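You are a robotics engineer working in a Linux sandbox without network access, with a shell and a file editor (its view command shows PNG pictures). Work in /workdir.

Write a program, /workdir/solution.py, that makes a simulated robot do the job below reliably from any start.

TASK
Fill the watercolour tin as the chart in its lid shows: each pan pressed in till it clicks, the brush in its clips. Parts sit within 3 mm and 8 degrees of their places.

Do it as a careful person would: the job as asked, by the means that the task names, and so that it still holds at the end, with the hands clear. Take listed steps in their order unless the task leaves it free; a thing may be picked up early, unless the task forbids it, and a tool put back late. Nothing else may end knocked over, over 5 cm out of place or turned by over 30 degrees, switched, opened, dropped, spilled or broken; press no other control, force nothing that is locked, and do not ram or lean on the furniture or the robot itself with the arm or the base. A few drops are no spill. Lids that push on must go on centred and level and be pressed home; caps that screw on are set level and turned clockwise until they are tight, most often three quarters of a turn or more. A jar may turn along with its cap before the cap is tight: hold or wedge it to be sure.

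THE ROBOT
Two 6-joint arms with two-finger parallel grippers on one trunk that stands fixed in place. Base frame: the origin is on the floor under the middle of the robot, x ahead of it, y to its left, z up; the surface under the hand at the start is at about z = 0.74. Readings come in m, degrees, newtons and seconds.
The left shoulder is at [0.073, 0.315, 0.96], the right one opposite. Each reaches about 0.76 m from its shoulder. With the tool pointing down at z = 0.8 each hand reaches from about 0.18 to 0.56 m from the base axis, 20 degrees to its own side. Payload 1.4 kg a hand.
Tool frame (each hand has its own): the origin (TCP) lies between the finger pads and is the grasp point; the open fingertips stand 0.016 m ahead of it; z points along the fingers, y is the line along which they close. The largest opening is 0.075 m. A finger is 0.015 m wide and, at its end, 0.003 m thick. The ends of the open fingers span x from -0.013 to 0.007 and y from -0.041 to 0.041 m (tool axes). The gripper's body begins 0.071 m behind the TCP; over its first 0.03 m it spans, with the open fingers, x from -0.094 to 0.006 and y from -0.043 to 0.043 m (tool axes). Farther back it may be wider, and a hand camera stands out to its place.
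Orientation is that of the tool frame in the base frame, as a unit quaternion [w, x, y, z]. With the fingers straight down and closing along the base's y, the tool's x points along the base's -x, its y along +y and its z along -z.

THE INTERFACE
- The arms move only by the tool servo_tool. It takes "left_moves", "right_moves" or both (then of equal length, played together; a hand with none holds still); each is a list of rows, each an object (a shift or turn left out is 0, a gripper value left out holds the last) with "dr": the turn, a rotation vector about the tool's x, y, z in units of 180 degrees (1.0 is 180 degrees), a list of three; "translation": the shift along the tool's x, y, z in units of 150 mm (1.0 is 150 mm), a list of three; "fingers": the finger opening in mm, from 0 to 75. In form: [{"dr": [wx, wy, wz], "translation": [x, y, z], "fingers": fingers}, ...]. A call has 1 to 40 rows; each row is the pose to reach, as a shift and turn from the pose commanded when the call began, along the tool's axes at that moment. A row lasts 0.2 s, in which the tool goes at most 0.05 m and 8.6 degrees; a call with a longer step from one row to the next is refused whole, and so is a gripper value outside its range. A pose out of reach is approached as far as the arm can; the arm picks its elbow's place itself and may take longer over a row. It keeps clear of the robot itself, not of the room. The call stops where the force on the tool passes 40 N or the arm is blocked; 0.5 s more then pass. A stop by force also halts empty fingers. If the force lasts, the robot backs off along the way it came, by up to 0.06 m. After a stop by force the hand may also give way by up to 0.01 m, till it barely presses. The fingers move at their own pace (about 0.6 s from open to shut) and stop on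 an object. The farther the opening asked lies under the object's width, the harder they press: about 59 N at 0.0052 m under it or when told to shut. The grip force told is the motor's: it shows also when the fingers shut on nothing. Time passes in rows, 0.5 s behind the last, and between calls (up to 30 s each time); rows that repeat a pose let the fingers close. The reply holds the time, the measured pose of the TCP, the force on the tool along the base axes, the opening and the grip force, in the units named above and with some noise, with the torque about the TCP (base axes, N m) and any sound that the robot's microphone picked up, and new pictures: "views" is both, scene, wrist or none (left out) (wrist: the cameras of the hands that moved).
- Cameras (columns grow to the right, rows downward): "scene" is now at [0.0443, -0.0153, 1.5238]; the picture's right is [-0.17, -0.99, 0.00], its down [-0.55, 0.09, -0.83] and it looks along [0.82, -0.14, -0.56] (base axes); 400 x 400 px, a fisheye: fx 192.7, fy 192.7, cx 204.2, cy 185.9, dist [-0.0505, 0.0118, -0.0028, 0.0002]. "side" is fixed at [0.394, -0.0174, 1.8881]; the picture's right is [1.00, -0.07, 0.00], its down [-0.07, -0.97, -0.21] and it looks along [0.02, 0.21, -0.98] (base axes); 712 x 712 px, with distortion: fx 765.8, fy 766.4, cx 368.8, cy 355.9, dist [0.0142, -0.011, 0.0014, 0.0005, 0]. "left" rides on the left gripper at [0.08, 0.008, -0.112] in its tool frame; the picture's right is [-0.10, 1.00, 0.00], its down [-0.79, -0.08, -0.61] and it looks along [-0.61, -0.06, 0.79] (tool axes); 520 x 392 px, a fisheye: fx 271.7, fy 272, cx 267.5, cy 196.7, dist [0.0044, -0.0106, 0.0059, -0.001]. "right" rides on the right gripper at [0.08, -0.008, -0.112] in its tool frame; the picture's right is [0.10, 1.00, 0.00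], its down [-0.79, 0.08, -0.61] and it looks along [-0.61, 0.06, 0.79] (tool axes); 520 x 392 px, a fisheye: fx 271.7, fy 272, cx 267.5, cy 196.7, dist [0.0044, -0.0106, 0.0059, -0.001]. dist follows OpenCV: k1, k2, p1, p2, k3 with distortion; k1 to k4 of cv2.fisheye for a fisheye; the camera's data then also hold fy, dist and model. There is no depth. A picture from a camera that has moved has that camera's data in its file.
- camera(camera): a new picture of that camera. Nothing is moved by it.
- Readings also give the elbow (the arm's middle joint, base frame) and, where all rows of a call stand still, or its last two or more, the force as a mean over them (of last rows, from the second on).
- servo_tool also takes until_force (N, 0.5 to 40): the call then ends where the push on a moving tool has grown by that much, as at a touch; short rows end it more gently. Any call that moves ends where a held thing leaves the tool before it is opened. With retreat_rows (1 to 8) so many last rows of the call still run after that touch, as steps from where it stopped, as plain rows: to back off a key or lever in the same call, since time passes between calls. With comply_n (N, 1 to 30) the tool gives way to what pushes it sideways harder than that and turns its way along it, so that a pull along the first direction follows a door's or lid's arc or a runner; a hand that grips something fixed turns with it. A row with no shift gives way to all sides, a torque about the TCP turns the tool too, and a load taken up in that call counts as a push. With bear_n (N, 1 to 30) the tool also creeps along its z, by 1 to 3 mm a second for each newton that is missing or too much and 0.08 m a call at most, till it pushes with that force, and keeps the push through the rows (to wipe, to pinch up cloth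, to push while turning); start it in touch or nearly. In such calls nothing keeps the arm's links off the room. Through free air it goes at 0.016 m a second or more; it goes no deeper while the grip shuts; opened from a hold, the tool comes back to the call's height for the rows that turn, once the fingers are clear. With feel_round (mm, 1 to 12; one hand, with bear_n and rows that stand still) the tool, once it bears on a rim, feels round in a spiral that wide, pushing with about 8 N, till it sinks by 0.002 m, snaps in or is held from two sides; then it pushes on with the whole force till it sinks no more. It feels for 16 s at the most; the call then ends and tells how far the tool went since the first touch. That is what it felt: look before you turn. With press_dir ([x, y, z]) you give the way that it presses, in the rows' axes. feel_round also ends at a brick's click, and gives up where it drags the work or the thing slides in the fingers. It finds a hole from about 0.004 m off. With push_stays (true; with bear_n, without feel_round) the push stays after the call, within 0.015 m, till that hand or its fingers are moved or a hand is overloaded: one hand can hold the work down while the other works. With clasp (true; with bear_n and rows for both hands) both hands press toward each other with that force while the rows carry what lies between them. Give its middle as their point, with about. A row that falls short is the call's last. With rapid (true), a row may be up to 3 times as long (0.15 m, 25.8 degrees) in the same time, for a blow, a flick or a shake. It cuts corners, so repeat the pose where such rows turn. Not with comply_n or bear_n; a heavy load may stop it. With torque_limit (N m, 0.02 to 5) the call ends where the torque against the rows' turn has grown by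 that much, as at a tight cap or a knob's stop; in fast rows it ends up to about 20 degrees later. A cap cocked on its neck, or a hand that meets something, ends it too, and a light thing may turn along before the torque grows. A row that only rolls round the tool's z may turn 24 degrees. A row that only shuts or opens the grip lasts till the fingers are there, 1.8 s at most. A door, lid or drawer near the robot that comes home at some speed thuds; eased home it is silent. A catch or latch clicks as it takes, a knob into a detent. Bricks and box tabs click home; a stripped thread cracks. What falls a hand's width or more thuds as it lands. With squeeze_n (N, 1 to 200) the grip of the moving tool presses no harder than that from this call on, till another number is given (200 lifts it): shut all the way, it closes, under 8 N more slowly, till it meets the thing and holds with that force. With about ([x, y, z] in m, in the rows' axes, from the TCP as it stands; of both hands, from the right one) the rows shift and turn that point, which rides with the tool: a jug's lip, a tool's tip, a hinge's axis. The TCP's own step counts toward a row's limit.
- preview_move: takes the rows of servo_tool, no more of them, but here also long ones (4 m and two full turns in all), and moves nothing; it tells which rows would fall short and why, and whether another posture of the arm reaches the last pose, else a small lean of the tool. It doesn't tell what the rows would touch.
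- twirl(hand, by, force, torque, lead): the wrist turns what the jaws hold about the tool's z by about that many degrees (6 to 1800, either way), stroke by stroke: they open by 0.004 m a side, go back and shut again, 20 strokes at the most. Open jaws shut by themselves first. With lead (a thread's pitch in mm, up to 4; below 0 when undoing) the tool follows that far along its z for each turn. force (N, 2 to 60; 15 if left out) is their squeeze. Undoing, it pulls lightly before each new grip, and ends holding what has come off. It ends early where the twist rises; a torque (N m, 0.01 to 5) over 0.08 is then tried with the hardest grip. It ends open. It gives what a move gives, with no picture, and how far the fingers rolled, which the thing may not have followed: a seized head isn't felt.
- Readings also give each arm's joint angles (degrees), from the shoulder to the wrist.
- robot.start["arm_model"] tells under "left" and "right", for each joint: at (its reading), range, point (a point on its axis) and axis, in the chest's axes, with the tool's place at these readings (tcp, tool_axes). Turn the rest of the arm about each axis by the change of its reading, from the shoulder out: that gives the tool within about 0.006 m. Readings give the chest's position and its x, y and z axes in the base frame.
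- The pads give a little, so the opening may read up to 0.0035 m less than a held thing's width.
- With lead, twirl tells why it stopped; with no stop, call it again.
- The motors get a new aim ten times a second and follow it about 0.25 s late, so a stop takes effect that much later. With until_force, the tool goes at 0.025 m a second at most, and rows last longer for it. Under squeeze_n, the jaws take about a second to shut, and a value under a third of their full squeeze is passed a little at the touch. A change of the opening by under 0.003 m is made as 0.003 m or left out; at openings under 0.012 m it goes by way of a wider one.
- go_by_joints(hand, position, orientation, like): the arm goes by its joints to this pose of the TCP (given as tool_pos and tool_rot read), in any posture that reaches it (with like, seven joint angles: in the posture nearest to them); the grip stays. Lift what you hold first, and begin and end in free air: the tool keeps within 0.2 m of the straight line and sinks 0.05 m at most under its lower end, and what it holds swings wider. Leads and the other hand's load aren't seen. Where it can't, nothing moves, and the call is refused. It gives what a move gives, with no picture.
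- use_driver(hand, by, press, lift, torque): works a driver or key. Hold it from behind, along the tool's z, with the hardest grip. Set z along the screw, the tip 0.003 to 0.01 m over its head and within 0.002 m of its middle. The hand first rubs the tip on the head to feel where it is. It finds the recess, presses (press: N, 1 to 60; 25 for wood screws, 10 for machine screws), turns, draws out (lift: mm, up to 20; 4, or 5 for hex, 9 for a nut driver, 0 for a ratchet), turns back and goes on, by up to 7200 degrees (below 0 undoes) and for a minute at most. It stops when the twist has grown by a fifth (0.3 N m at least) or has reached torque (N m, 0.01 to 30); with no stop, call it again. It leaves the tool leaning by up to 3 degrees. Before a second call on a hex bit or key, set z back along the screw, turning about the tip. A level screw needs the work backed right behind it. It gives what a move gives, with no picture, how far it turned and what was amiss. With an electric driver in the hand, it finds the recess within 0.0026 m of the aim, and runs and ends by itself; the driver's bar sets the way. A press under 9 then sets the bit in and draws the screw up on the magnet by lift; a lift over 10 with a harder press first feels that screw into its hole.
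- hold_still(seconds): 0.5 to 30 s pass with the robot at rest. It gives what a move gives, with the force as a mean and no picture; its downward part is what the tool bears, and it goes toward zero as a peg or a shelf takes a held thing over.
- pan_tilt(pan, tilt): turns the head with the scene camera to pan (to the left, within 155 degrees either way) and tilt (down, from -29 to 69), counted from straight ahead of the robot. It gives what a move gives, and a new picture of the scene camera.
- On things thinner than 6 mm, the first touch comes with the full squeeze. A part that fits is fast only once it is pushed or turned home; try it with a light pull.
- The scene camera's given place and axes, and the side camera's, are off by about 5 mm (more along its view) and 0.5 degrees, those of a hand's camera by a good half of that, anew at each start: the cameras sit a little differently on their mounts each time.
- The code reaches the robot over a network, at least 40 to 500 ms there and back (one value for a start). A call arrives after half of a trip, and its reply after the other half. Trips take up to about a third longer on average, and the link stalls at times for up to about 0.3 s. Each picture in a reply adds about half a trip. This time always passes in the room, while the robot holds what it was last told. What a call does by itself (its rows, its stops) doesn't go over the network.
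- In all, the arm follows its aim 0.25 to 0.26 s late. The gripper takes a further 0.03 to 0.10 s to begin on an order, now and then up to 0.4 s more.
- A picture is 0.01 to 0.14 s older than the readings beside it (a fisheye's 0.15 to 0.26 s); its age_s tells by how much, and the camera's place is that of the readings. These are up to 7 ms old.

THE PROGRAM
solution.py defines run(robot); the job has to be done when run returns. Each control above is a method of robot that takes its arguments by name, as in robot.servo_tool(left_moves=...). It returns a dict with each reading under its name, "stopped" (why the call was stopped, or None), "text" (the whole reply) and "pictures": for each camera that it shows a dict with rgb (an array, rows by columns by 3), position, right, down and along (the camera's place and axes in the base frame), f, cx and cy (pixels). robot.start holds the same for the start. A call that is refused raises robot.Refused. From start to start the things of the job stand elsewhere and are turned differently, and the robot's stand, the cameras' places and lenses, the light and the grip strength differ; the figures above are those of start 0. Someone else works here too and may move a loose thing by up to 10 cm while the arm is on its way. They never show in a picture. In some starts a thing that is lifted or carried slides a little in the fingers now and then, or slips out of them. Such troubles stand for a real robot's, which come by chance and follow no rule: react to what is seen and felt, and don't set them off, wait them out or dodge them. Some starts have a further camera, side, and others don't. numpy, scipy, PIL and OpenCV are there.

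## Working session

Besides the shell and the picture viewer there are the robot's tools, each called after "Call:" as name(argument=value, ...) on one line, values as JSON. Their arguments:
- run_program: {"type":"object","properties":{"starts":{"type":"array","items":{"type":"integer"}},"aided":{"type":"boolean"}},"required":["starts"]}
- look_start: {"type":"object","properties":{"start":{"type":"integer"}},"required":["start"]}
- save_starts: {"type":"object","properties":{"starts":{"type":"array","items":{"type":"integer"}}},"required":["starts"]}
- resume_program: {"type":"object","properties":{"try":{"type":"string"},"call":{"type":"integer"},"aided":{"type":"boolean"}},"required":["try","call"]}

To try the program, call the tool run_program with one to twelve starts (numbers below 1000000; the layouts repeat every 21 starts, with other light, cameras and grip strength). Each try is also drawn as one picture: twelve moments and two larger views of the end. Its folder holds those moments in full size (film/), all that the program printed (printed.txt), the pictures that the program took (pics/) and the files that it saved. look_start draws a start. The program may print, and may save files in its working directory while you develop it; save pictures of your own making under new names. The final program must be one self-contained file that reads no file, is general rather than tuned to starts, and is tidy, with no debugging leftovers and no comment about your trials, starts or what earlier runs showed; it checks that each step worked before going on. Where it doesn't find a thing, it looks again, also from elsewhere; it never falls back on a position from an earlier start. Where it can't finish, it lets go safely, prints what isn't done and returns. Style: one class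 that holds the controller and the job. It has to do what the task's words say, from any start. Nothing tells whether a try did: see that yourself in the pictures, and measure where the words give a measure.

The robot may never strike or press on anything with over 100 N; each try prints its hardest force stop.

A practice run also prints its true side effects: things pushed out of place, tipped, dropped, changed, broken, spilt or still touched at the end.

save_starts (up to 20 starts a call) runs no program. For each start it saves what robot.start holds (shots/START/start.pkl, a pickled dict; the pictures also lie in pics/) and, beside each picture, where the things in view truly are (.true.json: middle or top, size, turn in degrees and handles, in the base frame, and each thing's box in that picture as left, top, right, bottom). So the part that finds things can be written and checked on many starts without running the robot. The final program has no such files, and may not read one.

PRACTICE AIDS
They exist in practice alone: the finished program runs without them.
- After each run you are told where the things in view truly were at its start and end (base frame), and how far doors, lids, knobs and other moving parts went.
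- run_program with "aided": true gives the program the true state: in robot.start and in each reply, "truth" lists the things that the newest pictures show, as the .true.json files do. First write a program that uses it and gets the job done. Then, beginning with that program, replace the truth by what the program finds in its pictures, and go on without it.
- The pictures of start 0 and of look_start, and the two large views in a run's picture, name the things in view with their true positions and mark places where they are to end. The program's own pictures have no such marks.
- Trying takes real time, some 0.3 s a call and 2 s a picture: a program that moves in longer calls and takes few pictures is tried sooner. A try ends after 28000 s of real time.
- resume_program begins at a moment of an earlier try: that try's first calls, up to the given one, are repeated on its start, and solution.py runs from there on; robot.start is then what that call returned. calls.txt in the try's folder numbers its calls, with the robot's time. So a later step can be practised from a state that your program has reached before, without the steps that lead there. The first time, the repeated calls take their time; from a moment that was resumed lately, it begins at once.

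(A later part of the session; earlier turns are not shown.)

```bash
cd /workdir; sed -n 1,380p dev/p4.py
```

```text
from p3 import *


# ---------------------------------------------------------------- the job

BRUSH_SLOT = 8
GOALS = np.concatenate([WELLS, [CLIPS]])
PAN_TURNS, BRUSH_TURNS = spin(2, [0, np.pi]), spin(0, np.arange(0, 360, 10) * DEG)
PAN_GRASPS = pinches((0, 90), np.arange(-30, 46, 5), 0.0005)
DEEP_GRASPS = pinches((0, 90, 180, 270), np.arange(-40, 51, 5), -0.002)
BRUSH_GRASPS = pinches((0, 180), np.arange(-15, 41, 5), -0.003)
# Ways of setting a pan down (turns about its x and y), and what speaks against each.
POSTURES = np.array([(0, 0, 0), (90, 0, 14), (-90, 0, 14), (0, 90, 10), (0, -90, 10)]
                    + [(s * a * k, s * a * (1 - k), a / 15) for a in (20, 35) for s in (-1, 1) for k in (0, 1)])
TIN_PARTS = ([(shift((0, s * 0.0445, 0.0065)), np.array([0.103, 0.0015, 0.0065])) for s in (-1, 1)]
             + [(shift((s * 0.1015, 0, 0.0065)), np.array([0.0015, 0.046, 0.0065])) for s in (-1, 1)]
             + [(shift((0, WELL_Y, 0.0045)), np.array([0.089, 0.0175, 0.0045]))])
SIGHT_LINE = np.linspace((0.06, 0, -0.08, 0.01), (0.012, 0, -0.003, 0.012), 6)
ROBOT_BODY = [(shift((0, 0, 0.5)), np.array([0.155, 1, 0.355])), (shift((0, 0, 1)), np.array([0.11, 1, 1]))]
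# What is estimated: for each arm six joint offsets and a twist of its base, then the tin's x, y and heading.
ARM_STATE = {"left": slice(0, 12), "right": slice(12, 24)}
ARM_UNITS = np.array([DEG] * 9 + [0.001] * 3)
ARM_MEAN = ARM_UNITS * (0, 0.3, 0.3, 0, 0, 0, 0, -0.45, 0, 0, 0, 1.5)
ARM_SPREAD = ARM_UNITS * (0.55, 0.4, 0.5, 1.8, 1.6, 1.8, 0.3, 0.3, 0.05, 12, 8, 1.5)
ARM_NOISE = np.diag([0.2 * DEG] * 3 + [0.0006] * 3) ** 2


def tin_pose(state):
    return shift(state[..., -3:] * (1, 1, 0) + TABLE * UP) @ spin(2, state[..., -1])


def nearest_turn(pose, turns, other):
    """Of the poses in which a thing looks the same, the one turned most like the other."""
    options = pose @ turns
    return options[(options[:, :3, :3] * other[:3, :3]).sum((1, 2)).argmax()]


def width(thing, grasp):
    return 2 * thing.half[np.abs(grasp[:3, 1]).argmax()]


class Job:
    """Moves the arms, keeps track of the things on the table and fills the tin."""

    def __init__(self, robot):
        self.robot, self.reply = robot, robot.start
        self.base = {hand: shift(np.add(robot.start["chest position"], at)) for hand, at in SHOULDER.items()}
        self.mount, self.aim, self.drag = dict(CAMERA_MOUNT), {}, {hand: np.zeros(6) for hand in SHOULDER}
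        self.state = np.r_[ARM_MEAN, ARM_MEAN, 0, 0, 0]
        self.doubt = np.diag(np.r_[ARM_SPREAD, ARM_SPREAD, 1, 1, 1]) ** 2
        self.hand, self.load, self.clicks = None, None, 0
        self.edge, self.chart = WORK_AREA[1, 0], np.zeros((len(WELLS), WHITE))
        self.pans, self.brush, self.lookouts = [], None, []
        self.seated, self.tries = set(), np.zeros(len(GOALS), int)

    # ------------------------------------------------------------ where the arms are

    @property
    def tin(self):
        return tin_pose(self.state)

    def joints(self, hand):
        """The joint angles, sharpened by the tool's position and corrected for the joints' play."""
        q = (np.delete(self.reply[hand + "_joint angles"], 2) - JOINT_ZERO) * JOINT_SIGN[hand] * DEG
        slopes = jacobian(self.base[hand], q)
        off = self.reply[hand + "_tool_pos"] - place(forward(self.base[hand], q))
        q += slopes.T @ np.linalg.solve(slopes @ slopes.T + np.eye(3) / 16, off)
        return q - PLAY * np.clip((self.aim.get(hand, q) - q) / DEAD_BAND, -1, 1)

    def tool(self, hand, q=None, state=None):
        """Where the tool truly is at joint angles q."""
        x = (self.state if state is None else state)[..., ARM_STATE[hand]]
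        return forward(self.base[hand] @ twist(x[..., 6:]), (self.joints(hand) if q is None else q) + x[..., :6])

    def reach(self, hand, poses):
        """The joint angles that truly bring the tool to the poses."""
        x = self.state[ARM_STATE[hand]]
        return backward(self.base[hand] @ twist(x[6:]), poses) - x[:6]

    def learn(self, residuals, noise, gate=np.inf):
        """Improve the estimate of the arms and the tin by one Kalman step, unless the residuals are implausible."""
        r = residuals(self.state + 1e-6 * np.eye(len(self.state) + 1, len(self.state), -1))
        slopes = (r[1:] - r[0]).T / 1e-6
        weight = np.linalg.inv(slopes @ self.doubt @ slopes.T + noise)
        if r[0] @ weight @ r[0] > gate:
            return False
        gain = self.doubt @ slopes.T @ weight
        self.state = self.state - gain @ r[0]
        self.doubt = self.doubt - gain @ slopes @ self.doubt
        self.doubt = (self.doubt + self.doubt.T) / 2
        return True

    # ------------------------------------------------------------ moving

    def anchor(self, hand):
        """Command the pose that the hand has, so that its aim is known."""
        self.aim[hand] = self.joints(hand)
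        pose = forward(self.base[hand], self.aim[hand])
        self.reply = self.robot.go_by_joints(
            hand=hand, position=place(pose).tolist(), like=list(self.reply[hand + "_joint angles"]),
            orientation=np.roll(Rotation.from_matrix(pose[:3, :3]).as_quat(), 1).tolist())

    def play(self, aims, fingers=None, views="none"):
        """Send the working arm through a list of aims for its joints, in rows as short as need be."""
        hand, path = self.hand, [self.aim[self.hand]]
        for aim in np.clip(aims, JOINT_LOW, JOINT_HIGH):
            poses = forward(self.base[hand], np.linspace(path[-1], aim, 9))
            steps = untwist(inverse(poses[:-1]) @ poses[1:])
            count = int(8 * max(norm(steps[:, 3:]).max() / 0.044, norm(steps[:, :3]).max() / (7.7 * DEG))) + 1
            path += list(np.linspace(path[-1], aim, count + 1)[1:])
        while len(path) > 1:
            part, path = np.array(path[:41]), path[40:]
            poses = forward(self.base[hand], part)
            rows = [{"dr": (x[:3] / np.pi).tolist(), "translation": (x[3:] / 0.15).tolist()}
                    for x in untwist(inverse(poses[0]) @ poses[1:])]
            if fingers is not None:
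                rows[0]["fingers"] = float(min(1000 * fingers, 75))
            self.reply = self.robot.servo_tool(**{hand + "_moves": rows}, views=views)
            self.aim[hand] = part[-1]
            self.clicks += any(word in str(self.reply.get("heard")) for word in ("snap", "click"))
            if self.reply["stopped"] or "out of reach" in self.reply["text"]:
                del self.aim[hand]
                self.aim[hand] = self.joints(hand)
                raise RuntimeError(self.reply["stopped"] or "the arm fell short of its pose")

    def grip(self, opening):
        self.play([self.aim[self.hand]], opening)

    def lifted(self, q):
        """The joint angles raised till the hand and its load clear everything on and around the table."""
        balls = hand_balls(0.05)
        lowest = (apply(self.tool(self.hand, q), balls[:, :3])[:, 2] - balls[:, 3]).min()
        return rise(q, max(SAFE_HEIGHT + (0.012 if self.load else 0) - lowest, 0))

    def follow(self, path, fingers=None):
        """Move through joint angles, each joint's aim leading it by as much as it lags."""
        q = self.joints(self.hand)
        lead, aims = self.aim[self.hand] - q, []
        for before, after in zip([q] + path, path):
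            lead = np.where(np.abs(after - before) > 0.2 * DEG, np.choose(after > before, usual_lag(after)), lead)
            aims.append(after + lead)
        self.play(aims + aims[-1:], fingers)

    def climb(self, q):
        """The way from joint angles straight up to a safe height."""
        return list(np.linspace(q, self.lifted(q), 5))

    def travel(self, q, fingers=None):
        """Go up, across and straight down to joint angles; the fingers move only once the hand is up."""
        up, down = self.climb(self.joints(self.hand)), self.climb(q)[::-1]
        across = [self.lifted(between) for between in np.linspace(up[-1], down[0], 6)[1:-1]]
        if np.abs(up[-1] - up[0]).max() > DEG:
            self.follow(up[1:])
        self.follow((across if np.abs(up[-1] - down[0]).max() > 3 * DEG else []) + down, fingers)

    def use(self, hand):
        """Make this the working hand, after putting the other one out of the way."""
        if self.hand not in (hand, None):
            self.travel(np.array([42 if self.hand == "left" else -42, 5, 12, -17, 0, 0]) * DEG)
        self.hand = hand

    def lead(self, q, forwards, share=1.0):
        """How far the aims must lead the joints to turn them one way, or a share of that."""
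        lag = usual_lag(q)
        return lag.mean(0) + share * (np.choose(forwards, lag) + self.drag[self.hand] * (forwards == (RUN_UP > 0)) - lag.mean(0))

    def holding(self):
        """The aims, eased so that no joint is about to slip."""
        q = self.joints(self.hand)
        return np.clip(self.aim[self.hand], q + self.lead(q, False, 0.55), q + self.lead(q, True, 0.55))

    def settle(self, goal):
        """Move the joints finely. Those of the wrist stick and slip, so they always end with the same short run."""
        q = self.joints(self.hand)
        moving, start = np.abs(goal - q) > FINEST_STEP, goal - RUN_UP
        first, last = start > q, np.where(RUN_UP, RUN_UP > 0, goal > q)
        there, end = start + self.lead(q, first), goal + self.lead(q, last)
        count = min(3 + int(np.abs(start - q)[moving].max(initial=0) / (0.5 * DEG)), 12)
        aims = [*np.linspace(q + self.lead(q, first, 0.7), there, count), there,
                *np.linspace(start + self.lead(q, last), end, 5), end, end, goal + self.lead(q, last, 0.55)]
        self.play(np.where(moving, aims, self.holding()))
        missed = np.clip(goal - self.joints(self.hand), -0.4 * DEG, 0.4 * DEG)
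        self.drag[self.hand] += 0.25 * moving * (RUN_UP != 0) * (missed - 0.3 * self.drag[self.hand])

    def sunk(self, q, held, level):
        """The joint angles with the shoulder alone turned till a frame that rides with the tool is at a level."""
        q = q.copy()
        for _ in range(2):
            heights = (self.tool(self.hand, q + np.outer((0, 1e-4), np.eye(6)[1])) @ held)[:, 2, 3]
            q[1] += (level - heights[0]) * 1e-4 / (heights[1] - heights[0])
        return q

    def line_up(self, target, held, hover, slack):
        """Hover over the target so that a frame that rides with the tool is centred on it after sinking 4 mm.

        The swing and the elbow cannot be set finely, so the other joints make up for their small errors.
        """
        hand, fine = self.hand, [1, 3, 4, 5]
        gate = shift((hover - 0.004) * UP) @ target
        ideal = self.reach(hand, gate @ inverse(held))
        if leeway(ideal) < -DEG:
            raise RuntimeError("the place has gone out of reach")

        def errors(q):
            poses = self.tool(hand, q) @ held
            return np.concatenate([place(poses) - place(gate), untwist(poses @ inverse(gate))[..., 2:3]], -1)

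        for attempt in range(8):
            q = self.joints(hand)
            miss = errors(self.sunk(q, held, gate[2, 3]))
            if norm(miss * (1, 1, 0, 0.03)) < slack * (1 + attempt / 8) and abs(errors(q)[2] - 0.0045) < 0.0015 + slack:
                return
            goal = np.where(np.abs(ideal - q) > 1.5 * FINEST_STEP * (1, 0, 1, 0, 0, 0), ideal, q)
            for _ in range(3):
                near = errors(goal + np.vstack([np.zeros(6), 1e-5 * np.eye(6)[fine]]))
                goal[fine] -= np.linalg.solve((near[1:] - near[0]).T / 1e-5, near[0])
            self.settle(self.sunk(goal, held, gate[2, 3] + 0.0045))

    def sink(self, target, held):
        """Lower a frame that rides with the tool to the target's level, by the shoulder alone."""
        shoulder = np.arange(6) == 1
        for attempt in range(3):
            q = self.joints(self.hand)
            way = self.sunk(q, held, target[2, 3] + 0.0006) - q
            if way[1] < 0.05 * DEG:
                return
            start, end = (self.aim[self.hand],) * 2 if attempt else (q + self.lead(q, True, 0.7), q + self.lead(q, True))
            aims = np.linspace(start, end + way * (1.3 if attempt else 1), 3 + min(int(way[1] / (0.1 * DEG)), 10))
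            self.play(np.where(shoulder, [*aims, aims[-1]], self.holding()))

    def push(self, q):
        """How far the joints' aims must lead them for each newton that the hand is to press down."""
        return -jacobian(self.base[self.hand], q)[..., 2, :] / STIFFNESS

    def press(self):
        """Press straight down, harder and harder till something clicks, and ease off. Tells whether it clicked."""
        rest, q, clicks = self.aim[self.hand], self.joints(self.hand), self.clicks
        push = self.push(q)
        most = ((10.3 * DEG - (rest - q) * np.sign(push)) / (np.abs(push) + 1e-9)).min()
        for force in np.unique(np.minimum((8, 14, 19, 24), most)):
            self.play(np.linspace(self.aim[self.hand], rest + force * push, 5)[[1, 2, 3, 4, 4]])
            if self.clicks > clicks:
                break
        self.play(np.linspace(self.aim[self.hand], self.joints(self.hand), 7)[1:])
        return self.clicks > clicks

    # ------------------------------------------------------------ looking

    def view(self):
        """A picture from the working hand, with the hand and its load masked."""
        hand = self.hand
        self.play([self.aim[hand]], views="wrist")
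        view = make_view(self.reply["pictures"][hand], self.tool(hand) @ self.mount[hand])
        view.gap = self.reply[hand + "_finger_gap"]
        cover_hand(view, self.mount[hand], view.gap)
        classify(view)
        if self.load:
            self.check_load()
            self.track_load(view)
        return view

    def head_view(self):
        self.reply = self.robot.pan_tilt(pan=0, tilt=62)
        picture = self.reply["pictures"]["scene"]
        axes = Rotation.from_matrix(np.array([picture["right"], picture["down"], picture["along"]]).T)
        view = make_view(picture, frame(axes.as_matrix(), picture["position"]))
        classify(view)
        return view

    def look_at(self, point, roll=0.0, lean=0):
        """A view of a point from a safe height, the hand leaning outwards and rolling only as far as it must."""
        point = np.array([point[0], point[1], TABLE + 0.01])
        away = point - place(self.base[self.hand])
        rolls, leans = grid([np.clip(roll / DEG, -105, 105), 0, 50, -50, 100, -100], np.arange(lean, 66, 3)).T * DEG
        poses = (shift(point) @ spin(2, np.arctan2(away[1], away[0])) @ spin(1, -leans) @ spin(2, rolls)
                 @ DOWN @ shift(np.outer(-0.14 / np.cos(leans), UP)))
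        q = self.reach(self.hand, poses)
        fine = (leeway(q) > 6 * DEG) & (clearance(poses, hand_balls(0.075), ROBOT_BODY).min(1) > 0.02)
        if not fine.any():
            raise RuntimeError("there is no way to look at that place")
        lid, half = tin_boxes(self.tin)[1]
        blocked = hidden(point, place(poses @ self.mount[self.hand]), [(lid, half + 0.008)])
        best = np.where(fine, leans + 0.2 * np.abs(rolls - roll) + blocked, np.inf).argmin()
        self.travel(self.lifted(q[best]), None if self.load else 0.075)
        return self.view()

    def find_mount(self):
        """Measure where the working hand's camera sits, from its view of the fingers against the table."""
        side, best = 1 if self.hand == "left" else -1, 0.5
        for spot in ((0.36, 0.36 * side), (0.36, 0.22 * side), (0.42, 0.42 * side)):
            views = [self.look_at(spot, lean=10)]
            self.play([self.aim[self.hand]] * 4, 0.02)
            mount, share = fit_mount(views + [self.view()], CAMERA_MOUNT[self.hand])
            if share > best:
                self.mount[self.hand], best = mount, share
            if share > 0.75:
                return

    def loosen_tin(self, distance, pose=None):
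        """Allow for the tin having moved about this far, or having gone to a new pose."""
        self.doubt[-3:, -3:] += np.diag([distance, distance, 10 * distance]) ** 2
        if pose is not None:
            self.state[-3:] = pose[0, 3], pose[1, 3], np.arctan2(pose[1, 0], pose[0, 0])

    def see_tin(self, view, search=False):
        """The tin's pose as the view has it, or None. What the view shows also calibrates the arm and reads the chart."""
        fit = track_tin(view, self.tin)
        if search or (fit.shown > 110 and not fit.good):
            fits = [fit] + [track_tin(view, guess) for guess in search_tin(view)]
            fit = max(fits, key=lambda fit: fit.count * fit.sure)
        if not fit.good or (search and not fit.sure):
            return None
        hand, q, seen = self.hand, self.joints(self.hand), inverse(view.pose) @ fit.pose
        noise = np.linalg.inv(fit.stiffness) + ARM_NOISE

        def residuals(state):
            return untwist(inverse(self.tool(hand, q, state) @ self.mount[hand] @ seen) @ tin_pose(state))

        if not self.learn(residuals, noise, 25):
            if not fit.sure:
                return None
            self.loosen_tin(0.03, fit.pose)
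            if not self.learn(residuals, noise, 50):
                return None
        view.pose = self.tool(hand) @ self.mount[hand]
        tin = self.tin @ twist(-ARM_NOISE @ np.linalg.solve(noise, residuals(self.state)))
        if unit(place(view.pose) - place(tin @ CARD)) @ (tin @ CARD)[:3, 2] > 0.3 and not self.tries.any():
            self.chart += paint_costs(view, tin @ SQUARES)
        return tin

    def find_tin(self):
        """Look for the tin around its last place, then where the head sees it."""
        for attempt, roll in enumerate((0, 60, -60, 0, 90, -90)):
            if attempt % 2:
                self.use_head()
            if self.see_tin(self.look_at(place(self.tin), roll * DEG), True) is not None:
                return
        raise RuntimeError("the tin is not to be found")

    def use_head(self):
        """Get the hands out of the way and look for the tin and the table's far edge with the head."""
        hand = self.hand
        self.use(None)
        view = self.head_view()
        self.edge = far_edge(view)
        self.loosen_tin(0.03, search_tin(view)[0])
        self.use(hand)

    def on_table(self, points):
        return (points[:, 0] > self.edge - 0.42) & (points[:, 0] < self.edge) & (np.abs(points[:, 1]) < 0.6)

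    def mask_tin(self, view):
        for pose, half in tin_boxes(self.tin):
            cover(view, apply(inverse(view.pose) @ pose, grid(np.linspace(-1, 1, 7), (-1, 0, 1), (-1, 1)) * (half + 0.001)), 1)

    def take_stock(self, view, around=None):
        """Note the pans and the brush that the view shows, or just those around a point."""
        def wanted(points):
            return self.on_table(points) & (True if around is None else norm(points - around) < 0.13)

        self.see_tin(view)
        self.mask_tin(view)
        for sighting in find_pans(view, wanted):
            line = unit(place(sighting.pose) - place(view.pose))
            offs = [place(pan.pose) - place(sighting.pose) for pan in self.pans]
            same = [pan for pan, off in zip(self.pans, offs) if norm(np.cross(off, line)) < 0.011 and norm(off) < 0.025]
            if not same:
                same = [SimpleNamespace(half=PAN, turns=PAN_TURNS, pose=sighting.pose, sightings=[], past=np.zeros(WHITE))]
                self.pans += same
            self.note(same[0], sighting)
        fit = find_brush(view, wanted) if BRUSH_SLOT not in self.seated else None
        if fit:
            distance = norm(place(fit.pose) - place(view.pose))
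            if not self.brush or distance < self.brush.distance or norm(place(fit.pose) - place(self.brush.pose)) > 0.045:
                self.brush = SimpleNamespace(half=BRUSH, turns=BRUSH_TURNS, pose=fit.pose, distance=distance)

    def note(self, pan, sighting):
        """Add a sighting to what is known of a pan. One that lies flat does so on the table or on a board."""
        pan.sightings = pan.sightings[-6:] + [sighting]
        pose, sightings = fuse(pan.sightings)
```

```bash
cd /workdir; sed -n 381,800p dev/p4.py
```

```text
        pan.pose, pan.colour = nearest_turn(pose, PAN_TURNS, pan.pose), pan.past + sum(s.colour for s in sightings)
        eye = place(sighting.view.pose)
        line = unit(place(sightings[-1].pose) - eye)
        point = eye + line * (line @ (place(pose) - eye))
        _, axis, angle = resting(pose)
        drop = min(TABLE + PAN[axis] + np.array([0, BOARD]) - point[2], key=abs)
        pan.pose[:3, 3] = point + 0.85 * line * drop / line[2] * (angle < DEG and abs(drop) < 0.004)

    def forget(self, thing):
        self.pans = [pan for pan in self.pans if pan is not thing]
        if thing is self.brush:
            self.brush = None

    def measure(self, thing, view):
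        """Bring a thing's pose up to date from a close view, unless the view is blocked."""
        self.mask_tin(view)
        if in_sight(view, project(view, apply(thing.pose, CORNERS * thing.half * 0.7))).mean() < 0.5:
            return
        if thing is self.brush:
            fit = track_brush(view, thing.pose, (1e-5, 1e-5, 0.1, 0.006, 0.006, 0.006))
            if fit.sides > 25:
                thing.pose = fit.pose
                return
        else:
            sightings = judge_pans(view, refit_pan(view, thing.pose)[None])
            sightings = [s for s in sightings if s.misfit < 0.27 and (s.paint < 100 or s.colour.max() > 2)]
            sightings += find_pans(view, lambda points: norm(points - place(thing.pose)) < 0.02)
            sightings = [s for s in sightings if norm(place(s.pose) - place(thing.pose)) < 0.015]
            if sightings:
                return self.note(thing, min(sightings, key=lambda s: s.cost))
        self.forget(thing)
        raise RuntimeError("a thing is not where it was")

    def check_load(self):
        """Make sure that the fingers still hold their load; if not, it must be looked for."""
        load = self.load
        if abs(self.reply[self.hand + "_finger_gap"] + 0.0015 - width(load, inverse(load.held))) > 0.0035:
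            self.load = None
            self.forget(load)
            self.plan_search(place(self.tool(self.hand)))
            raise RuntimeError("the fingers do not hold the thing")

    def track_load(self, view):
        """See how the load sits in the fingers, and mask it."""
        load, tool = self.load, self.tool(self.hand)
        guess, across = tool @ load.grasped, np.abs(load.grasped[1, :3]) > 0.7
        spread = np.r_[np.where(across, 0.03, 0.004), np.where(across, 0.0004, 0.0012)]
        if load is self.brush:
            fit = track_brush(view, guess, spread * (0.01, 1, 1, 2, 1, 1))
            if fit.sides > 14:
                load.held = inverse(tool) @ fit.pose
        elif unit(place(view.pose) - place(guess)) @ guess[:3, 2] > 0.25:
            fit = track_paint(view, guess, load.colour.argmin(), spread)
            if fit.count > 7:
                load.held = inverse(tool) @ fit.pose
        cover(view, apply(inverse(view.pose) @ tool @ load.held, CORNERS * (load.half + 0.002)), 1)

    # ------------------------------------------------------------ planning

    def obstacles(self, but):
        """Everything that the hand must not touch on its way to a thing, as boxes."""
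        room = [(shift((0.5, 0, TABLE - 0.103)), np.array([1, 1, 0.1])),
                (shift((self.edge + 0.195, 0, 0.5)), np.array([0.2, 1, 0.352]))]
        tin = [(self.tin @ pose, half) for pose, half in TIN_PARTS] + tin_boxes(self.tin)[1:]
        seated = [(self.tin @ GOALS[slot], BRUSH if slot == BRUSH_SLOT else PAN) for slot in self.seated]
        loose = [(thing.pose, thing.half) for thing in self.pans + [self.brush] if thing and thing is not but]
        return ROBOT_BODY + room + tin + seated + loose

    def rate(self, hand, thing, poses, grasps, extra=0.0, pressing=False):
        """The cost of each grasp (last axis) at each pose of a thing: the lower, the more room and the better the view."""
        tools = poses[..., None, :, :] @ grasps
        q = self.reach(hand, tools)
        slant = np.arccos(np.clip(tools[..., 2, :3] @ (0.55, 0, -0.835), -1, 1)) / DEG
        cost = extra + 3 * np.exp(-np.abs(leeway(q)) / (5 * DEG)) + (np.maximum(slant - 35, 0) / 20) ** 2
        cost = np.where(leeway(q) > 3 * DEG, cost, np.inf)
        cost[cost > np.sort(cost, None)[:300][-1]] = np.inf
        boxes, widths = self.obstacles(thing), np.array([width(thing, grasp) for grasp in grasps])
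        for size in np.unique(widths):
            these = np.isfinite(cost) & (widths == size)
            balls = hand_balls(size + 0.011)
            path = self.tool(hand, rise(q[these][:, None], np.array([0, 0.012, 0.03, 0.055, 0.085, 0.12])))
            room = clearance(path, balls, boxes).min(1)
            fingers, body = room[:, balls[:, 2] > -0.07].min(1), room[:, balls[:, 2] <= -0.07].min(1)
            cost[these] += np.where((fingers > -0.001) & (body > 0.001),
                                    3 * np.exp(-fingers / 0.002) + 8 * np.exp(-body / 0.005), np.inf)
        if thing is not self.load:
            these = np.isfinite(cost)
            above = self.tool(hand, rise(q[these], np.array(0.02)))
            cost[these] += 2 * (clearance(above, SIGHT_LINE, tin_boxes(self.tin)[1:]).min(1, initial=1) < 0)
        if pressing:
            these = np.isfinite(cost)
            lead = -18 * jacobian(self.base[hand], q[these])[:, 2] / STIFFNESS
            free = clearance(forward(self.base[hand], q[these] + lead), hand_balls(0.03), ROBOT_BODY).min(1) > 0
            cost[these] += np.where(free, norm(lead[:, 3:] / (6 * DEG)) ** 2 + (lead[:, 1] / (7 * DEG)) ** 4, np.inf)
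        return cost

    def grasps(self, thing, pose):
        """The grasps for a thing that lies at a pose, in its own frame, and what speaks against each."""
        if thing is self.brush:
            return BRUSH_GRASPS, 0.0
        if pose[2, 2] > 0.57:
            return PAN_GRASPS, 1.5 * np.abs(PAN_GRASPS[:, 0, 1])
        axis = np.abs(pose[2, :3]).argmax()
        up = np.eye(3)[axis] * np.sign(pose[2, axis])
        across = np.eye(3)[axis - 1]
        return frame(np.stack([across, np.cross(up, across), up], 1)) @ DEEP_GRASPS, 0.0

    def stops(self, thing, goal):
        """Poses on the free table where a thing can be set down, and the cost of taking it from each to its goal."""
        spots = grid(self.edge - np.array([0.33, 0.295]), np.arange(-0.3, 0.31, 0.05), [TABLE + thing.half[2]])
        room = clearance(shift(spots + 0.02 * UP), np.zeros((1, 4)), self.obstacles(thing)[4:])[:, 0]
        stops = (shift(spots[room > thing.half.max() + 0.02])[:, None] @ spin(2, np.arange(0, 360, 30) * DEG)).reshape(-1, 4, 4)
        grasps, extra = self.grasps(thing, np.eye(4))
        onward = np.full(len(stops), 30.0)
        for hand in self.base:
            put = self.rate(hand, thing, goal @ thing.turns, grasps, extra, True).min(0)
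            best = np.argsort(put)[:2]
            onward = np.minimum(onward, self.rate(hand, thing, stops[:, None] @ thing.turns, grasps[best], put[best]).min((1, 2)))
        return stops, onward

    def plan(self, thing, slot, direct=True):
        """The best hand, grasp and pose to set the thing at: in its slot, or on the table to be taken anew from there.

        If the thing is in the hand already, only the pose is left to choose.
        """
        goal, offers, plans = shift(0.003 * UP) @ self.tin @ GOALS[slot], [], []
        if thing is self.load:
            offers.append((self.hand, inverse(thing.held)[None], np.zeros(1)))
        else:
            grasps, extra = self.grasps(thing, thing.pose)
            for hand in self.base:
                take = self.rate(hand, thing, thing.pose @ thing.turns, grasps, extra + 0.3 * (hand != self.hand))
                offers.append((hand, thing.turns[take.argmin(0)] @ grasps, take.min(0)))

        def consider(hand, grasps, poses, cost, final):
            *where, which = np.unravel_index(cost.argmin(), cost.shape)
            plans.append(SimpleNamespace(cost=cost.min(), hand=hand, grasp=grasps[which], pose=poses[tuple(where)], final=final))

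        for hand, grasps, take in offers:
            poses = goal @ thing.turns
            consider(hand, grasps, poses, self.rate(hand, thing, poses, grasps, take + (0 if direct else np.inf), True), True)
        if min(plan.cost for plan in plans) > 8:
            stops, onward = self.stops(thing, goal)
            postures = POSTURES[:1 if thing is self.brush else None]
            leans = spin(0, postures[:, 0] * DEG) @ spin(1, postures[:, 1] * DEG)
            leans[:, 2, 3] = np.abs(leans[:, 2, :3]) @ thing.half - thing.half[2] + 0.0015
            poses = stops[:, None, None] @ leans[:, None] @ thing.turns
            for hand, grasps, take in offers if len(stops) else []:
                best = np.argsort(take)[:16]
                extra = 4 + onward[:, None, None, None] + postures[:, 2, None, None] + take[best]
                consider(hand, grasps[best], poses, self.rate(hand, thing, poses, grasps[best], extra), False)
        plan = min(plans, key=lambda plan: plan.cost)
        if not np.isfinite(plan.cost):
            raise RuntimeError("there is no way to take the thing to its place")
        return plan

    def colours(self):
        """The paint that the chart shows for each well."""
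        return linear_sum_assignment(self.chart)[1]

    def assign(self):
        """The loose thing for each slot that is still empty, as far as it is known."""
        colours = list(self.colours())
        left = [paint for paint in range(WHITE) if paint not in [colours[slot] for slot in self.seated - {BRUSH_SLOT}]]
        costs = np.array([pan.colour - pan.colour.min() for pan in self.pans]).reshape(-1, WHITE)
        certainty = np.sort(costs, 1)[:, 1]
        gains = 3 + 0.2 * np.minimum(certainty, 25)[:, None] - costs[:, left] + 0.1 * np.isin(left, colours)
        pairs = [(i, left[k]) for i, k in zip(*linear_sum_assignment(np.maximum(gains, 0), True)) if gains[i, k] > 0]
        known = [paint for i, paint in pairs if certainty[i] > 2.5]
        no_doubt = not self.lookouts or all(paint in known or paint in colours for paint in left)
        things = {colours.index(paint): self.pans[i] for i, paint in pairs if paint in colours and (paint in known or no_doubt)}
        if self.brush and BRUSH_SLOT not in self.seated:
            things[BRUSH_SLOT] = self.brush
        return things

    # ------------------------------------------------------------ the steps of the job

    def prepare(self):
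        """Calibrate the cameras and the arms on the tin, read its chart and look over the table."""
        for hand in self.base:
            self.anchor(hand)
            side = 1 if hand == "left" else -1
            reference = backward(self.base[hand], shift((0.44, 0.3 * side, 0.79)) @ DOWN)
            self.learn(lambda state: place(self.tool(hand, reference, state)) - (0.44, 0.3 * side, 0.792), 0.0025 ** 2 * np.eye(3))
            self.use(hand)
            self.find_mount()
        self.use_head()
        for hand in reversed(self.base):
            self.use(hand)
            self.find_tin()
            for roll, lean, along in ((75, 0, 0.04), (0, 28, 0), (-75, 0, -0.04)):
                self.see_tin(self.look_at(place(self.tin @ shift((along, 0, 0))), roll * DEG, lean))
            for x, y in ((0.1, 0.13), (0.24, 0.13), (0.24, 0.29), (0.1, 0.29)):
                self.take_stock(self.look_at((self.edge - x, y if hand == "left" else -y)))
        for roll, along in grid((-100, -50, 0, 50, 100), (-0.05, 0.05)):
            if np.sort(self.chart, 1)[:, 1].min() > 7:
                break
            self.use("left" if self.tin[1, 3] > 0 else "right")
            self.see_tin(self.look_at(place(self.tin @ shift((along, 0.03, 0))), roll * DEG))
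        self.plan_search(place(self.tin))

    def plan_search(self, near):
        """List the places to look at for a missing thing, the nearest first."""
        places = grid(self.edge - np.array([0.08, 0.21, 0.34]), np.arange(-0.4, 0.41, 0.16), (0, 80, -80))
        self.lookouts = sorted(places, key=lambda at: norm(at[:2] - near[:2]) + 0.15 * (at[2] != 0))

    def fetch(self, slot, thing):
        """Take a thing into the fingers, measuring it again on the way down."""
        plan = self.plan(thing, slot)
        self.use(plan.hand)
        view = self.look_at(place(thing.pose), self.reach(self.hand, thing.pose @ plan.grasp)[5])
        self.take_stock(view, place(thing.pose))
        if slot == BRUSH_SLOT:
            thing = self.brush
        elif not any(sighting.view is view for sighting in thing.sightings):
            self.measure(thing, view)
        if self.assign().get(slot) is not thing:
            raise RuntimeError("the pan has another colour than it seemed")
        plan = self.plan(thing, slot)
        self.use(plan.hand)
        held = inverse(plan.grasp)
        self.travel(rise(self.reach(self.hand, thing.pose @ plan.grasp), 0.035), width(thing, plan.grasp) + 0.012)
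        above = np.abs(thing.pose[2, :3]) @ thing.half + thing.pose[2, 3] - apply(thing.pose @ plan.grasp, [0.016 * UP])[0, 2]
        for hover, slack in ((min(above, 0.018) + 0.006, 0.002), (0.004, 0.001)):
            before = thing.pose
            self.measure(thing, self.view())
            if norm(untwist(inverse(before) @ thing.pose)[:3]) > 15 * DEG:
                raise RuntimeError("the thing lies otherwise than it seemed")
            self.line_up(thing.pose, held, hover, slack)
        self.sink(thing.pose, held)
        held = inverse(self.tool(self.hand)) @ thing.pose
        self.grip(0)
        axis = held[:3, np.abs(held[1, :3]).argmax()]
        square = Rotation.from_rotvec(np.cross(axis, (0, np.sign(axis[1]), 0))).as_matrix()
        thing.held = thing.grasped = frame(square @ held[:3, :3], place(held) * (1, 0, 1))
        self.load, thing.slot, thing.attempts = thing, slot, 0
        self.check_load()

    def deliver(self):
        """Carry the load to its slot and press it home, or set it down on the table for another grasp."""
        thing = self.load
        thing.attempts += 1
        plan = self.plan(thing, thing.slot, thing.attempts < 3)
        view = self.look_at(place(plan.pose), self.reach(self.hand, plan.pose @ plan.grasp)[5])
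        self.loosen_tin(0.001)
        if not plan.final:
            self.take_stock(view, place(plan.pose))
        elif self.see_tin(view) is None:
            self.find_tin()
        plan = self.plan(thing, thing.slot, thing.attempts < 3)
        self.travel(rise(self.reach(self.hand, plan.pose @ plan.grasp), 0.03))
        if not plan.final:
            return self.set_down(plan.pose)
        for nudge in (0, 0, 0.0018, -0.0018):
            if self.insert(plan.pose, nudge):
                self.seated.add(thing.slot)
                self.forget(thing)
                return self.let_go()
            self.follow(list(rise(self.joints(self.hand), np.array([0.006, 0.012, 0.018]))))
        thing.attempts += 2
        if thing is not self.brush:
            thing.colour[self.colours()[thing.slot]] += 5

    def insert(self, pose, nudge):
        """Line the load up with its slot, nudged along the fingers, lower it and press. Tells whether it clicked."""
        thing = self.load
        for hover, slack in ((0.016, 0.0015), (0.0085, 0.0008), (0.0085, 0.0007)):
            tin = self.see_tin(self.view())
            goal = nearest_turn((self.tin if tin is None else tin) @ GOALS[thing.slot], thing.turns, pose)
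            if norm(place(goal) - place(pose)) > 0.012:
                raise RuntimeError("the tin has moved")
            goal = shift(nudge * unit(self.tool(self.hand)[:3, 0] * (1, 1, 0))) @ goal
            self.line_up(goal, thing.held, hover, slack)
        self.sink(goal, thing.held)
        self.check_load()
        return self.press()

    def set_down(self, pose):
        """Stand the load on the table, to be looked at anew."""
        thing = self.load
        self.line_up(pose, thing.held, 0.008, 0.003)
        self.sink(shift(-0.001 * UP) @ pose, thing.held)
        thing.pose = resting(self.tool(self.hand) @ thing.held)[0]
        if thing is self.brush:
            thing.distance = np.inf
        else:
            thing.sightings, thing.past = [], np.minimum(thing.colour - thing.colour.min(), 8)
        self.let_go()
        self.take_stock(self.look_at(place(pose)), place(pose))

    def let_go(self):
        self.load = None
        self.grip(self.reply[self.hand + "_finger_gap"] + 0.009)

    def recover(self):
        """After a failed step: lift the hand and settle its aim."""
        self.follow(self.climb(self.joints(self.hand)))
        self.anchor(self.hand)

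    def advance(self):
        """Do the next piece of work. Tells whether there was any."""
        empty = [slot for slot in range(len(GOALS)) if slot not in self.seated and self.tries[slot] < 7]
        things = self.assign()
        ready = [slot for slot in empty if slot in things and (slot != BRUSH_SLOT or len(empty) == 1 or not self.lookouts)]
        if self.load:
            self.deliver()
        elif ready:
            slot = min(ready, key=lambda slot: (self.tries[slot], things[slot].pose[1, 3] * (1 if self.hand == "right" else -1) > 0))
            self.tries[slot] += 1
            self.plan_search(place(things[slot].pose))
            self.fetch(slot, things[slot])
        elif empty and self.lookouts:
            x, y, roll = self.lookouts.pop(0)
            if abs(y) > 0.1:
                self.use("left" if y > 0 else "right")
            self.take_stock(self.look_at((x, y), roll * DEG))
        else:
            return False
        return True

    def run(self):
        self.prepare()
        for _ in range(70):
            try:
                if not self.advance():
                    break
            except RuntimeError as trouble:
                print("Trying again:", trouble)
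                self.recover()
        self.use(None)
        print("seated", sorted(self.seated))


def run(robot):
    Job(robot).run()
```

```bash
cd /workdir; cat dev/p2.py
```

```text
from p1 import *


# ---------------------------------------------------------------- pictures

LINEAR = ((np.arange(256) / 255) ** 2.2).astype(np.float32)
CAMERA_MOUNT = {"left": twist((-0.4966, -0.5474, 1.6017, 0.0801, 0.0078, -0.1108)),
                "right": twist((-0.5338, -0.4838, 1.4155, 0.08, -0.0079, -0.1115))}


def make_view(picture, pose):
    """A fisheye picture with its lens, its pose and the mask of pixels that show the room."""
    rgb = np.asarray(picture["rgb"], np.uint8)
    view = SimpleNamespace(rgb=rgb, pose=pose, focal=np.array([picture["f"], picture["fy"]]),
                           centre=np.array([picture["cx"], picture["cy"]]), dist=picture["dist"],
                           free=np.zeros(rgb.shape[:2], np.uint8))
    view.free[2:-2, 2:-2] = 1
    rows, columns = np.indices(rgb.shape[:2])
    view.free[np.hypot(columns - view.centre[0], rows - view.centre[1]) > 1.02 * view.focal[0]] = 0
    return view


def lens(view, angle):
    square = angle ** 2
    return 1 + square * np.polyval(view.dist[3::-1], square)


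def pixels(view, points):
    """Where points given in the camera's frame show."""
    radius = np.hypot(points[..., 0], points[..., 1]) + 1e-12
    angle = np.minimum(np.arctan2(radius, points[..., 2]), 1.5)
    return points[..., :2] * (angle * lens(view, angle) / radius)[..., None] * view.focal + view.centre


def rays(view, uv):
    """The directions of pixels in the camera's frame."""
    m = (uv - view.centre) / view.focal
    radius = angle = norm(m) + 1e-12
    for _ in range(5):
        angle = radius / lens(view, angle)
    return np.concatenate([m * (np.sin(angle) / radius)[..., None], np.cos(angle)[..., None]], -1)


def project(view, points):
    """Where points given in the base frame show."""
    return pixels(view, (points - place(view.pose)) @ view.pose[:3, :3])


def sample(image, uv, method=cv2.INTER_LINEAR):
    """The image at pixels uv (any shape); zero outside it."""
    flat = uv.reshape(-1, 2).astype(np.float32)
    padded = np.resize(flat, (len(flat) // 512 + 1, 512, 2))
    values = cv2.remap(image, padded, None, method).reshape((-1,) + image.shape[2:])
    return values[:len(flat)].reshape(uv.shape[:-1] + image.shape[2:])


def in_sight(view, uv):
    return sample(view.free, uv, cv2.INTER_NEAREST) > 0


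def cover(view, points, grow=0):
    """Take the outline of points (camera frame) out of the view's free pixels."""
    hull = cv2.convexHull(np.round(pixels(view, points)).astype(np.int32))
    cv2.fillConvexPoly(view.free, hull, 0)
    cv2.polylines(view.free, [hull], True, 0, 1 + 2 * grow)


def cover_hand(view, mount, gap):
    """Mask the fingers and the gripper's body."""
    for side in (-1, 1):
        outline = [(x, side * (gap / 2 + y), z) for z, thick in ((0.016, 0.0025), (-0.01, 0.0075), (-0.058, 0.028))
                   for x in (z - 0.02, 0.0065) for y in (0, thick)]
        cover(view, apply(inverse(mount), outline[:8]), 2)
        cover(view, apply(inverse(mount), outline[4:]), 2)
    cover(view, apply(inverse(mount), grid((-0.094, 0.008), (-0.06, 0, 0.06), (-0.066, -0.1))), 4)


def hidden(eye, points, boxes):
    """Which points lie behind one of the boxes as seen from the eye."""
    behind = np.zeros(len(points), bool)
    for pose, half in boxes:
        start, ends = apply(inverse(pose), [eye])[0], apply(inverse(pose), points)
        times = (np.array([-half, half])[:, None] - start) / (ends - start + 1e-12)
        enter, leave = times.min(0).max(-1), times.max(0).min(-1)
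        behind |= (enter < leave) & (enter < 0.995) & (leave > 0)
    return behind


def find_edges(image, uv, normals, reach):
    """The offset along each normal to the steepest rise of the image, and the rise's contrast."""
    steps = np.arange(-reach - 1.5, reach + 1.6, 0.5)
    along = normals[:, ::-1] * (-1, 1)
    lines = uv[:, None, None] + normals[:, None, None] * steps[:, None, None] + along[:, None, None] * [[-1], [0], [1]]
    profile = sample(image, lines, cv2.INTER_CUBIC).mean(2)
    rise, steps = profile[:, 2:] - profile[:, :-2], steps[1:-1]
    row = np.arange(len(uv))
    k = (rise * np.exp(-0.5 * (steps / reach) ** 2))[:, 2:-2].argmax(1) + 2
    before, peak, after = rise[row, k - 1], rise[row, k], rise[row, k + 1]
    offset = np.clip(0.5 * (before - after) / np.minimum(before - 2 * peak + after, -1e-9), -1, 1)
    return steps[k] + 0.5 * offset, peak / (profile[row, k + 1] + 0.01)


def edge_normals(view, pose, edges):
    """Pixels of edge points (point, tangent, bright side), and normals towards the bright side."""
    uv, ahead, bright = pixels(view, apply(pose, edges[0] + 1e-4 * np.array([0 * edges[1], edges[1], edges[2]])))
    normals = unit((ahead - uv)[:, ::-1] * (-1, 1))
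    return uv, normals * np.sign(((bright - uv) * normals).sum(-1))[:, None]


def edge_points(segments):
    """Points, tangents and bright sides along segments (start, end, bright side, count)."""
    rows = [(np.add(a, np.subtract(b, a) * (i + 0.5) / n), unit(np.subtract(b, a)), side)
            for a, b, side, n in segments for i in range(n)]
    return np.array(rows, float).transpose(1, 0, 2)


def least_squares(residuals, steps, spread, offset=0.0, scale=1.0, rounds=3):
    """Robust Gauss-Newton about zero, with a prior of the given spread about -offset."""
    x = np.zeros(len(steps))
    for _ in range(rounds):
        r = residuals(x + np.vstack([np.zeros(len(x)), np.diag(steps)]))
        slopes = (r[1:] - r[0]) / np.reshape(steps, (-1, 1))
        weighted = slopes / (scale ** 2 + r[0] ** 2)
        stiffness = weighted @ slopes.T + np.diag(1 / np.square(spread))
        tries = x - np.outer([0.5, 1, 2, 4], np.linalg.solve(stiffness, weighted @ r[0] + (x + offset) / np.square(spread)))
        costs = np.log1p((residuals(tries) / scale) ** 2).sum(1) + norm((tries + offset) / spread) ** 2
        x = tries[costs.argmin()]
    return x, stiffness


# ---------------------------------------------------------------- the tin

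FLOOR, WELL_Y, WELL_PITCH, CLIP_Y = 0.0054, 0.0085, 0.022, -0.03
WELL_X = (np.arange(8) - 3.5) * WELL_PITCH
CARD = LID @ shift((0, 0, -0.0059))
SQUARES = CARD @ shift(grid(WELL_X, [0.056], [0]))
WELLS = shift(grid(WELL_X, [WELL_Y], [0.011]))
CLIPS = shift((0, CLIP_Y, 0.011))
PAN_ROW = (shift((0, WELL_Y, 0.011)), np.array([0.088, 0.016, 0.007]))


def tin_edges(eye):
    """The tin's borders between black and white that show from the eye (tin frame)."""
    tray, card = [], []
    for s in (-1, 1):
        z = FLOOR if s * eye[0] < 0.1 else 0.013
        tray.append(((s * 0.1001, -0.037, z), (s * 0.1001, 0.037, z), (-s, 0, 0), 18))
        z = FLOOR if s * eye[1] < 0.043 else 0.013
        tray.append(((-0.094, s * 0.043, z), (0.094, s * 0.043, z), (0, -s, 0), 32))
        if s * eye[0] < 0.1:
            tray.append(((s * 0.103, -0.037, 0.013), (s * 0.103, 0.037, 0.013), (s, 0, 0), 8))
        if s * eye[0] < 0.09:
            card.append(((s * 0.0979, 0.012, 0), (s * 0.0979, 0.08, 0), (-s, 0, 0), 10))
        for x in WELL_X:
            u = 0.056 + s * 0.0159
            card.append(((x + s * 0.0097, 0.043, 0), (x + s * 0.0097, 0.069, 0), (s, 0, 0), 4))
            card.append(((x - 0.007, u, 0), (x + 0.007, u, 0), (0, s, 0), 3))
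    if eye[1] < 0.043:
        tray.append(((-0.094, -0.0463, 0.013), (0.094, -0.0463, 0.013), (0, -1, 0), 16))
    card.append(((-0.09, 0.0077, 0), (0.09, 0.0077, 0), (0, 1, 0), 16))
    edges = edge_points(tray)
    if unit(eye - place(SQUARES[3])) @ CARD[:3, 2] > 0.2:
        chart = edge_points(card) @ CARD[:3, :3].T
        chart[0] += place(CARD)
        edges = np.concatenate([edges, chart], 1)
    lid = (CARD @ shift((0, 0.047, -0.002)), np.array([0.106, 0.05, 0.0015]))
    return edges[:, ~hidden(eye, edges[0], [PAN_ROW, lid])]


def track_tin(view, guess, reaches=(7, 5, 3, 2, 1.5)):
    """Fit the tin's edges. The fit is good if most of them match, and sure if those of an end do too."""
    image = cv2.GaussianBlur(LINEAR[view.rgb.min(2)], (0, 0), 0.7)
    start = pose = inverse(view.pose) @ guess
    for reach in reaches:
        edges = tin_edges(place(inverse(pose)))
        uv, normals = edge_normals(view, pose, edges)
        shown = in_sight(view, uv) & in_sight(view, uv + 3 * normals) & in_sight(view, uv - 3 * normals)
        if shown.sum() < 30:
            return SimpleNamespace(pose=guess, shown=0, count=0, good=False, sure=False)
        points, uv, normals = edges[0, shown], uv[shown], normals[shown]
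        offset, contrast = find_edges(image, uv, normals, reach)
        clear = contrast > 0.12

        def residuals(x):
            moved = pixels(view, apply(pose @ twist(x), points[clear])) - uv[clear]
            return (moved * normals[clear]).sum(-1) - offset[clear] + 0.1

        x, stiffness = least_squares(residuals, [1e-4] * 3 + [1e-5] * 3, [0.03] * 3 + [0.01] * 3,
                                     untwist(inverse(start) @ pose), reach / 4)
        good = np.abs(residuals(x)) < 0.7
        pose = pose @ twist(x)
    fit = SimpleNamespace(pose=view.pose @ pose, shown=len(points), count=good.sum(), stiffness=stiffness)
    ends = np.abs(points[:, 0]) > 0.1
    fit.good = fit.count > max(0.6 * fit.shown, 40)
    fit.sure = fit.good and good[ends[clear]].sum() > max(0.5 * ends.sum(), 5)
    return fit


# ---------------------------------------------------------------- the fingers

def finger_edges(gap):
    """The fingers' outline as their own camera sees it (tool frame)."""
    segments = []
    for s in (-1, 1):
        outer, inner = np.array([[(6.5, 2.9, 16), (6.5, 7.7, -11.2), (6.8, 19.5, -40)],
                                 [(-6.6, 0, 16), (-27.3, 0.5, -10), (-46.7, 2.1, -30)]]) * (1e-3, s * 1e-3, 1e-3)
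        tip = np.array([(0.0065, s * 0.0009, 0.016), (0.0065, s * 0.002, 0.016)])
        for line, side, count in ((outer, (0, s, 0), 8), (inner, (0, -s, 0), 6), (tip, (0, 0, 1), 3)):
            line = line + (0, s * gap / 2, 0)
            segments += [(a, b, side, count) for a, b in zip(line, line[1:])]
    return edge_points(segments)


def fit_mount(views, nominal):
    """Where the camera sits on the hand, from views of the fingers at different openings; and the share that fits."""
    images = [cv2.GaussianBlur(LINEAR[view.rgb].mean(2), (0, 0), 0.7) for view in views]
    start = pose = inverse(nominal)
    for reach in (7, 5, 3, 2, 1.5, 1.5):
        found = []
        for view, image in zip(views, images):
            edges = finger_edges(view.gap)
            uv, normals = edge_normals(view, pose, edges)
            offset, contrast = find_edges(image, uv, normals, reach)
            found.append((edges[0], uv + offset[:, None] * normals, normals, contrast > 0.2))
        points, uv, normals, clear = map(np.concatenate, zip(*found))

        def residuals(x):
            return ((pixels(views[0], apply(twist(x) @ pose, points)) - uv) * normals).sum(-1)[..., clear]

        x, _ = least_squares(residuals, [1e-4] * 3 + [1e-5] * 3, [0.005] * 3 + [0.002, 0.002, 0.003],
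                             untwist(pose @ inverse(start)), reach / 5)
        share = (np.abs(residuals(x)) < 0.4).sum() / len(points)
        pose = twist(x) @ pose
    return inverse(pose), share
```

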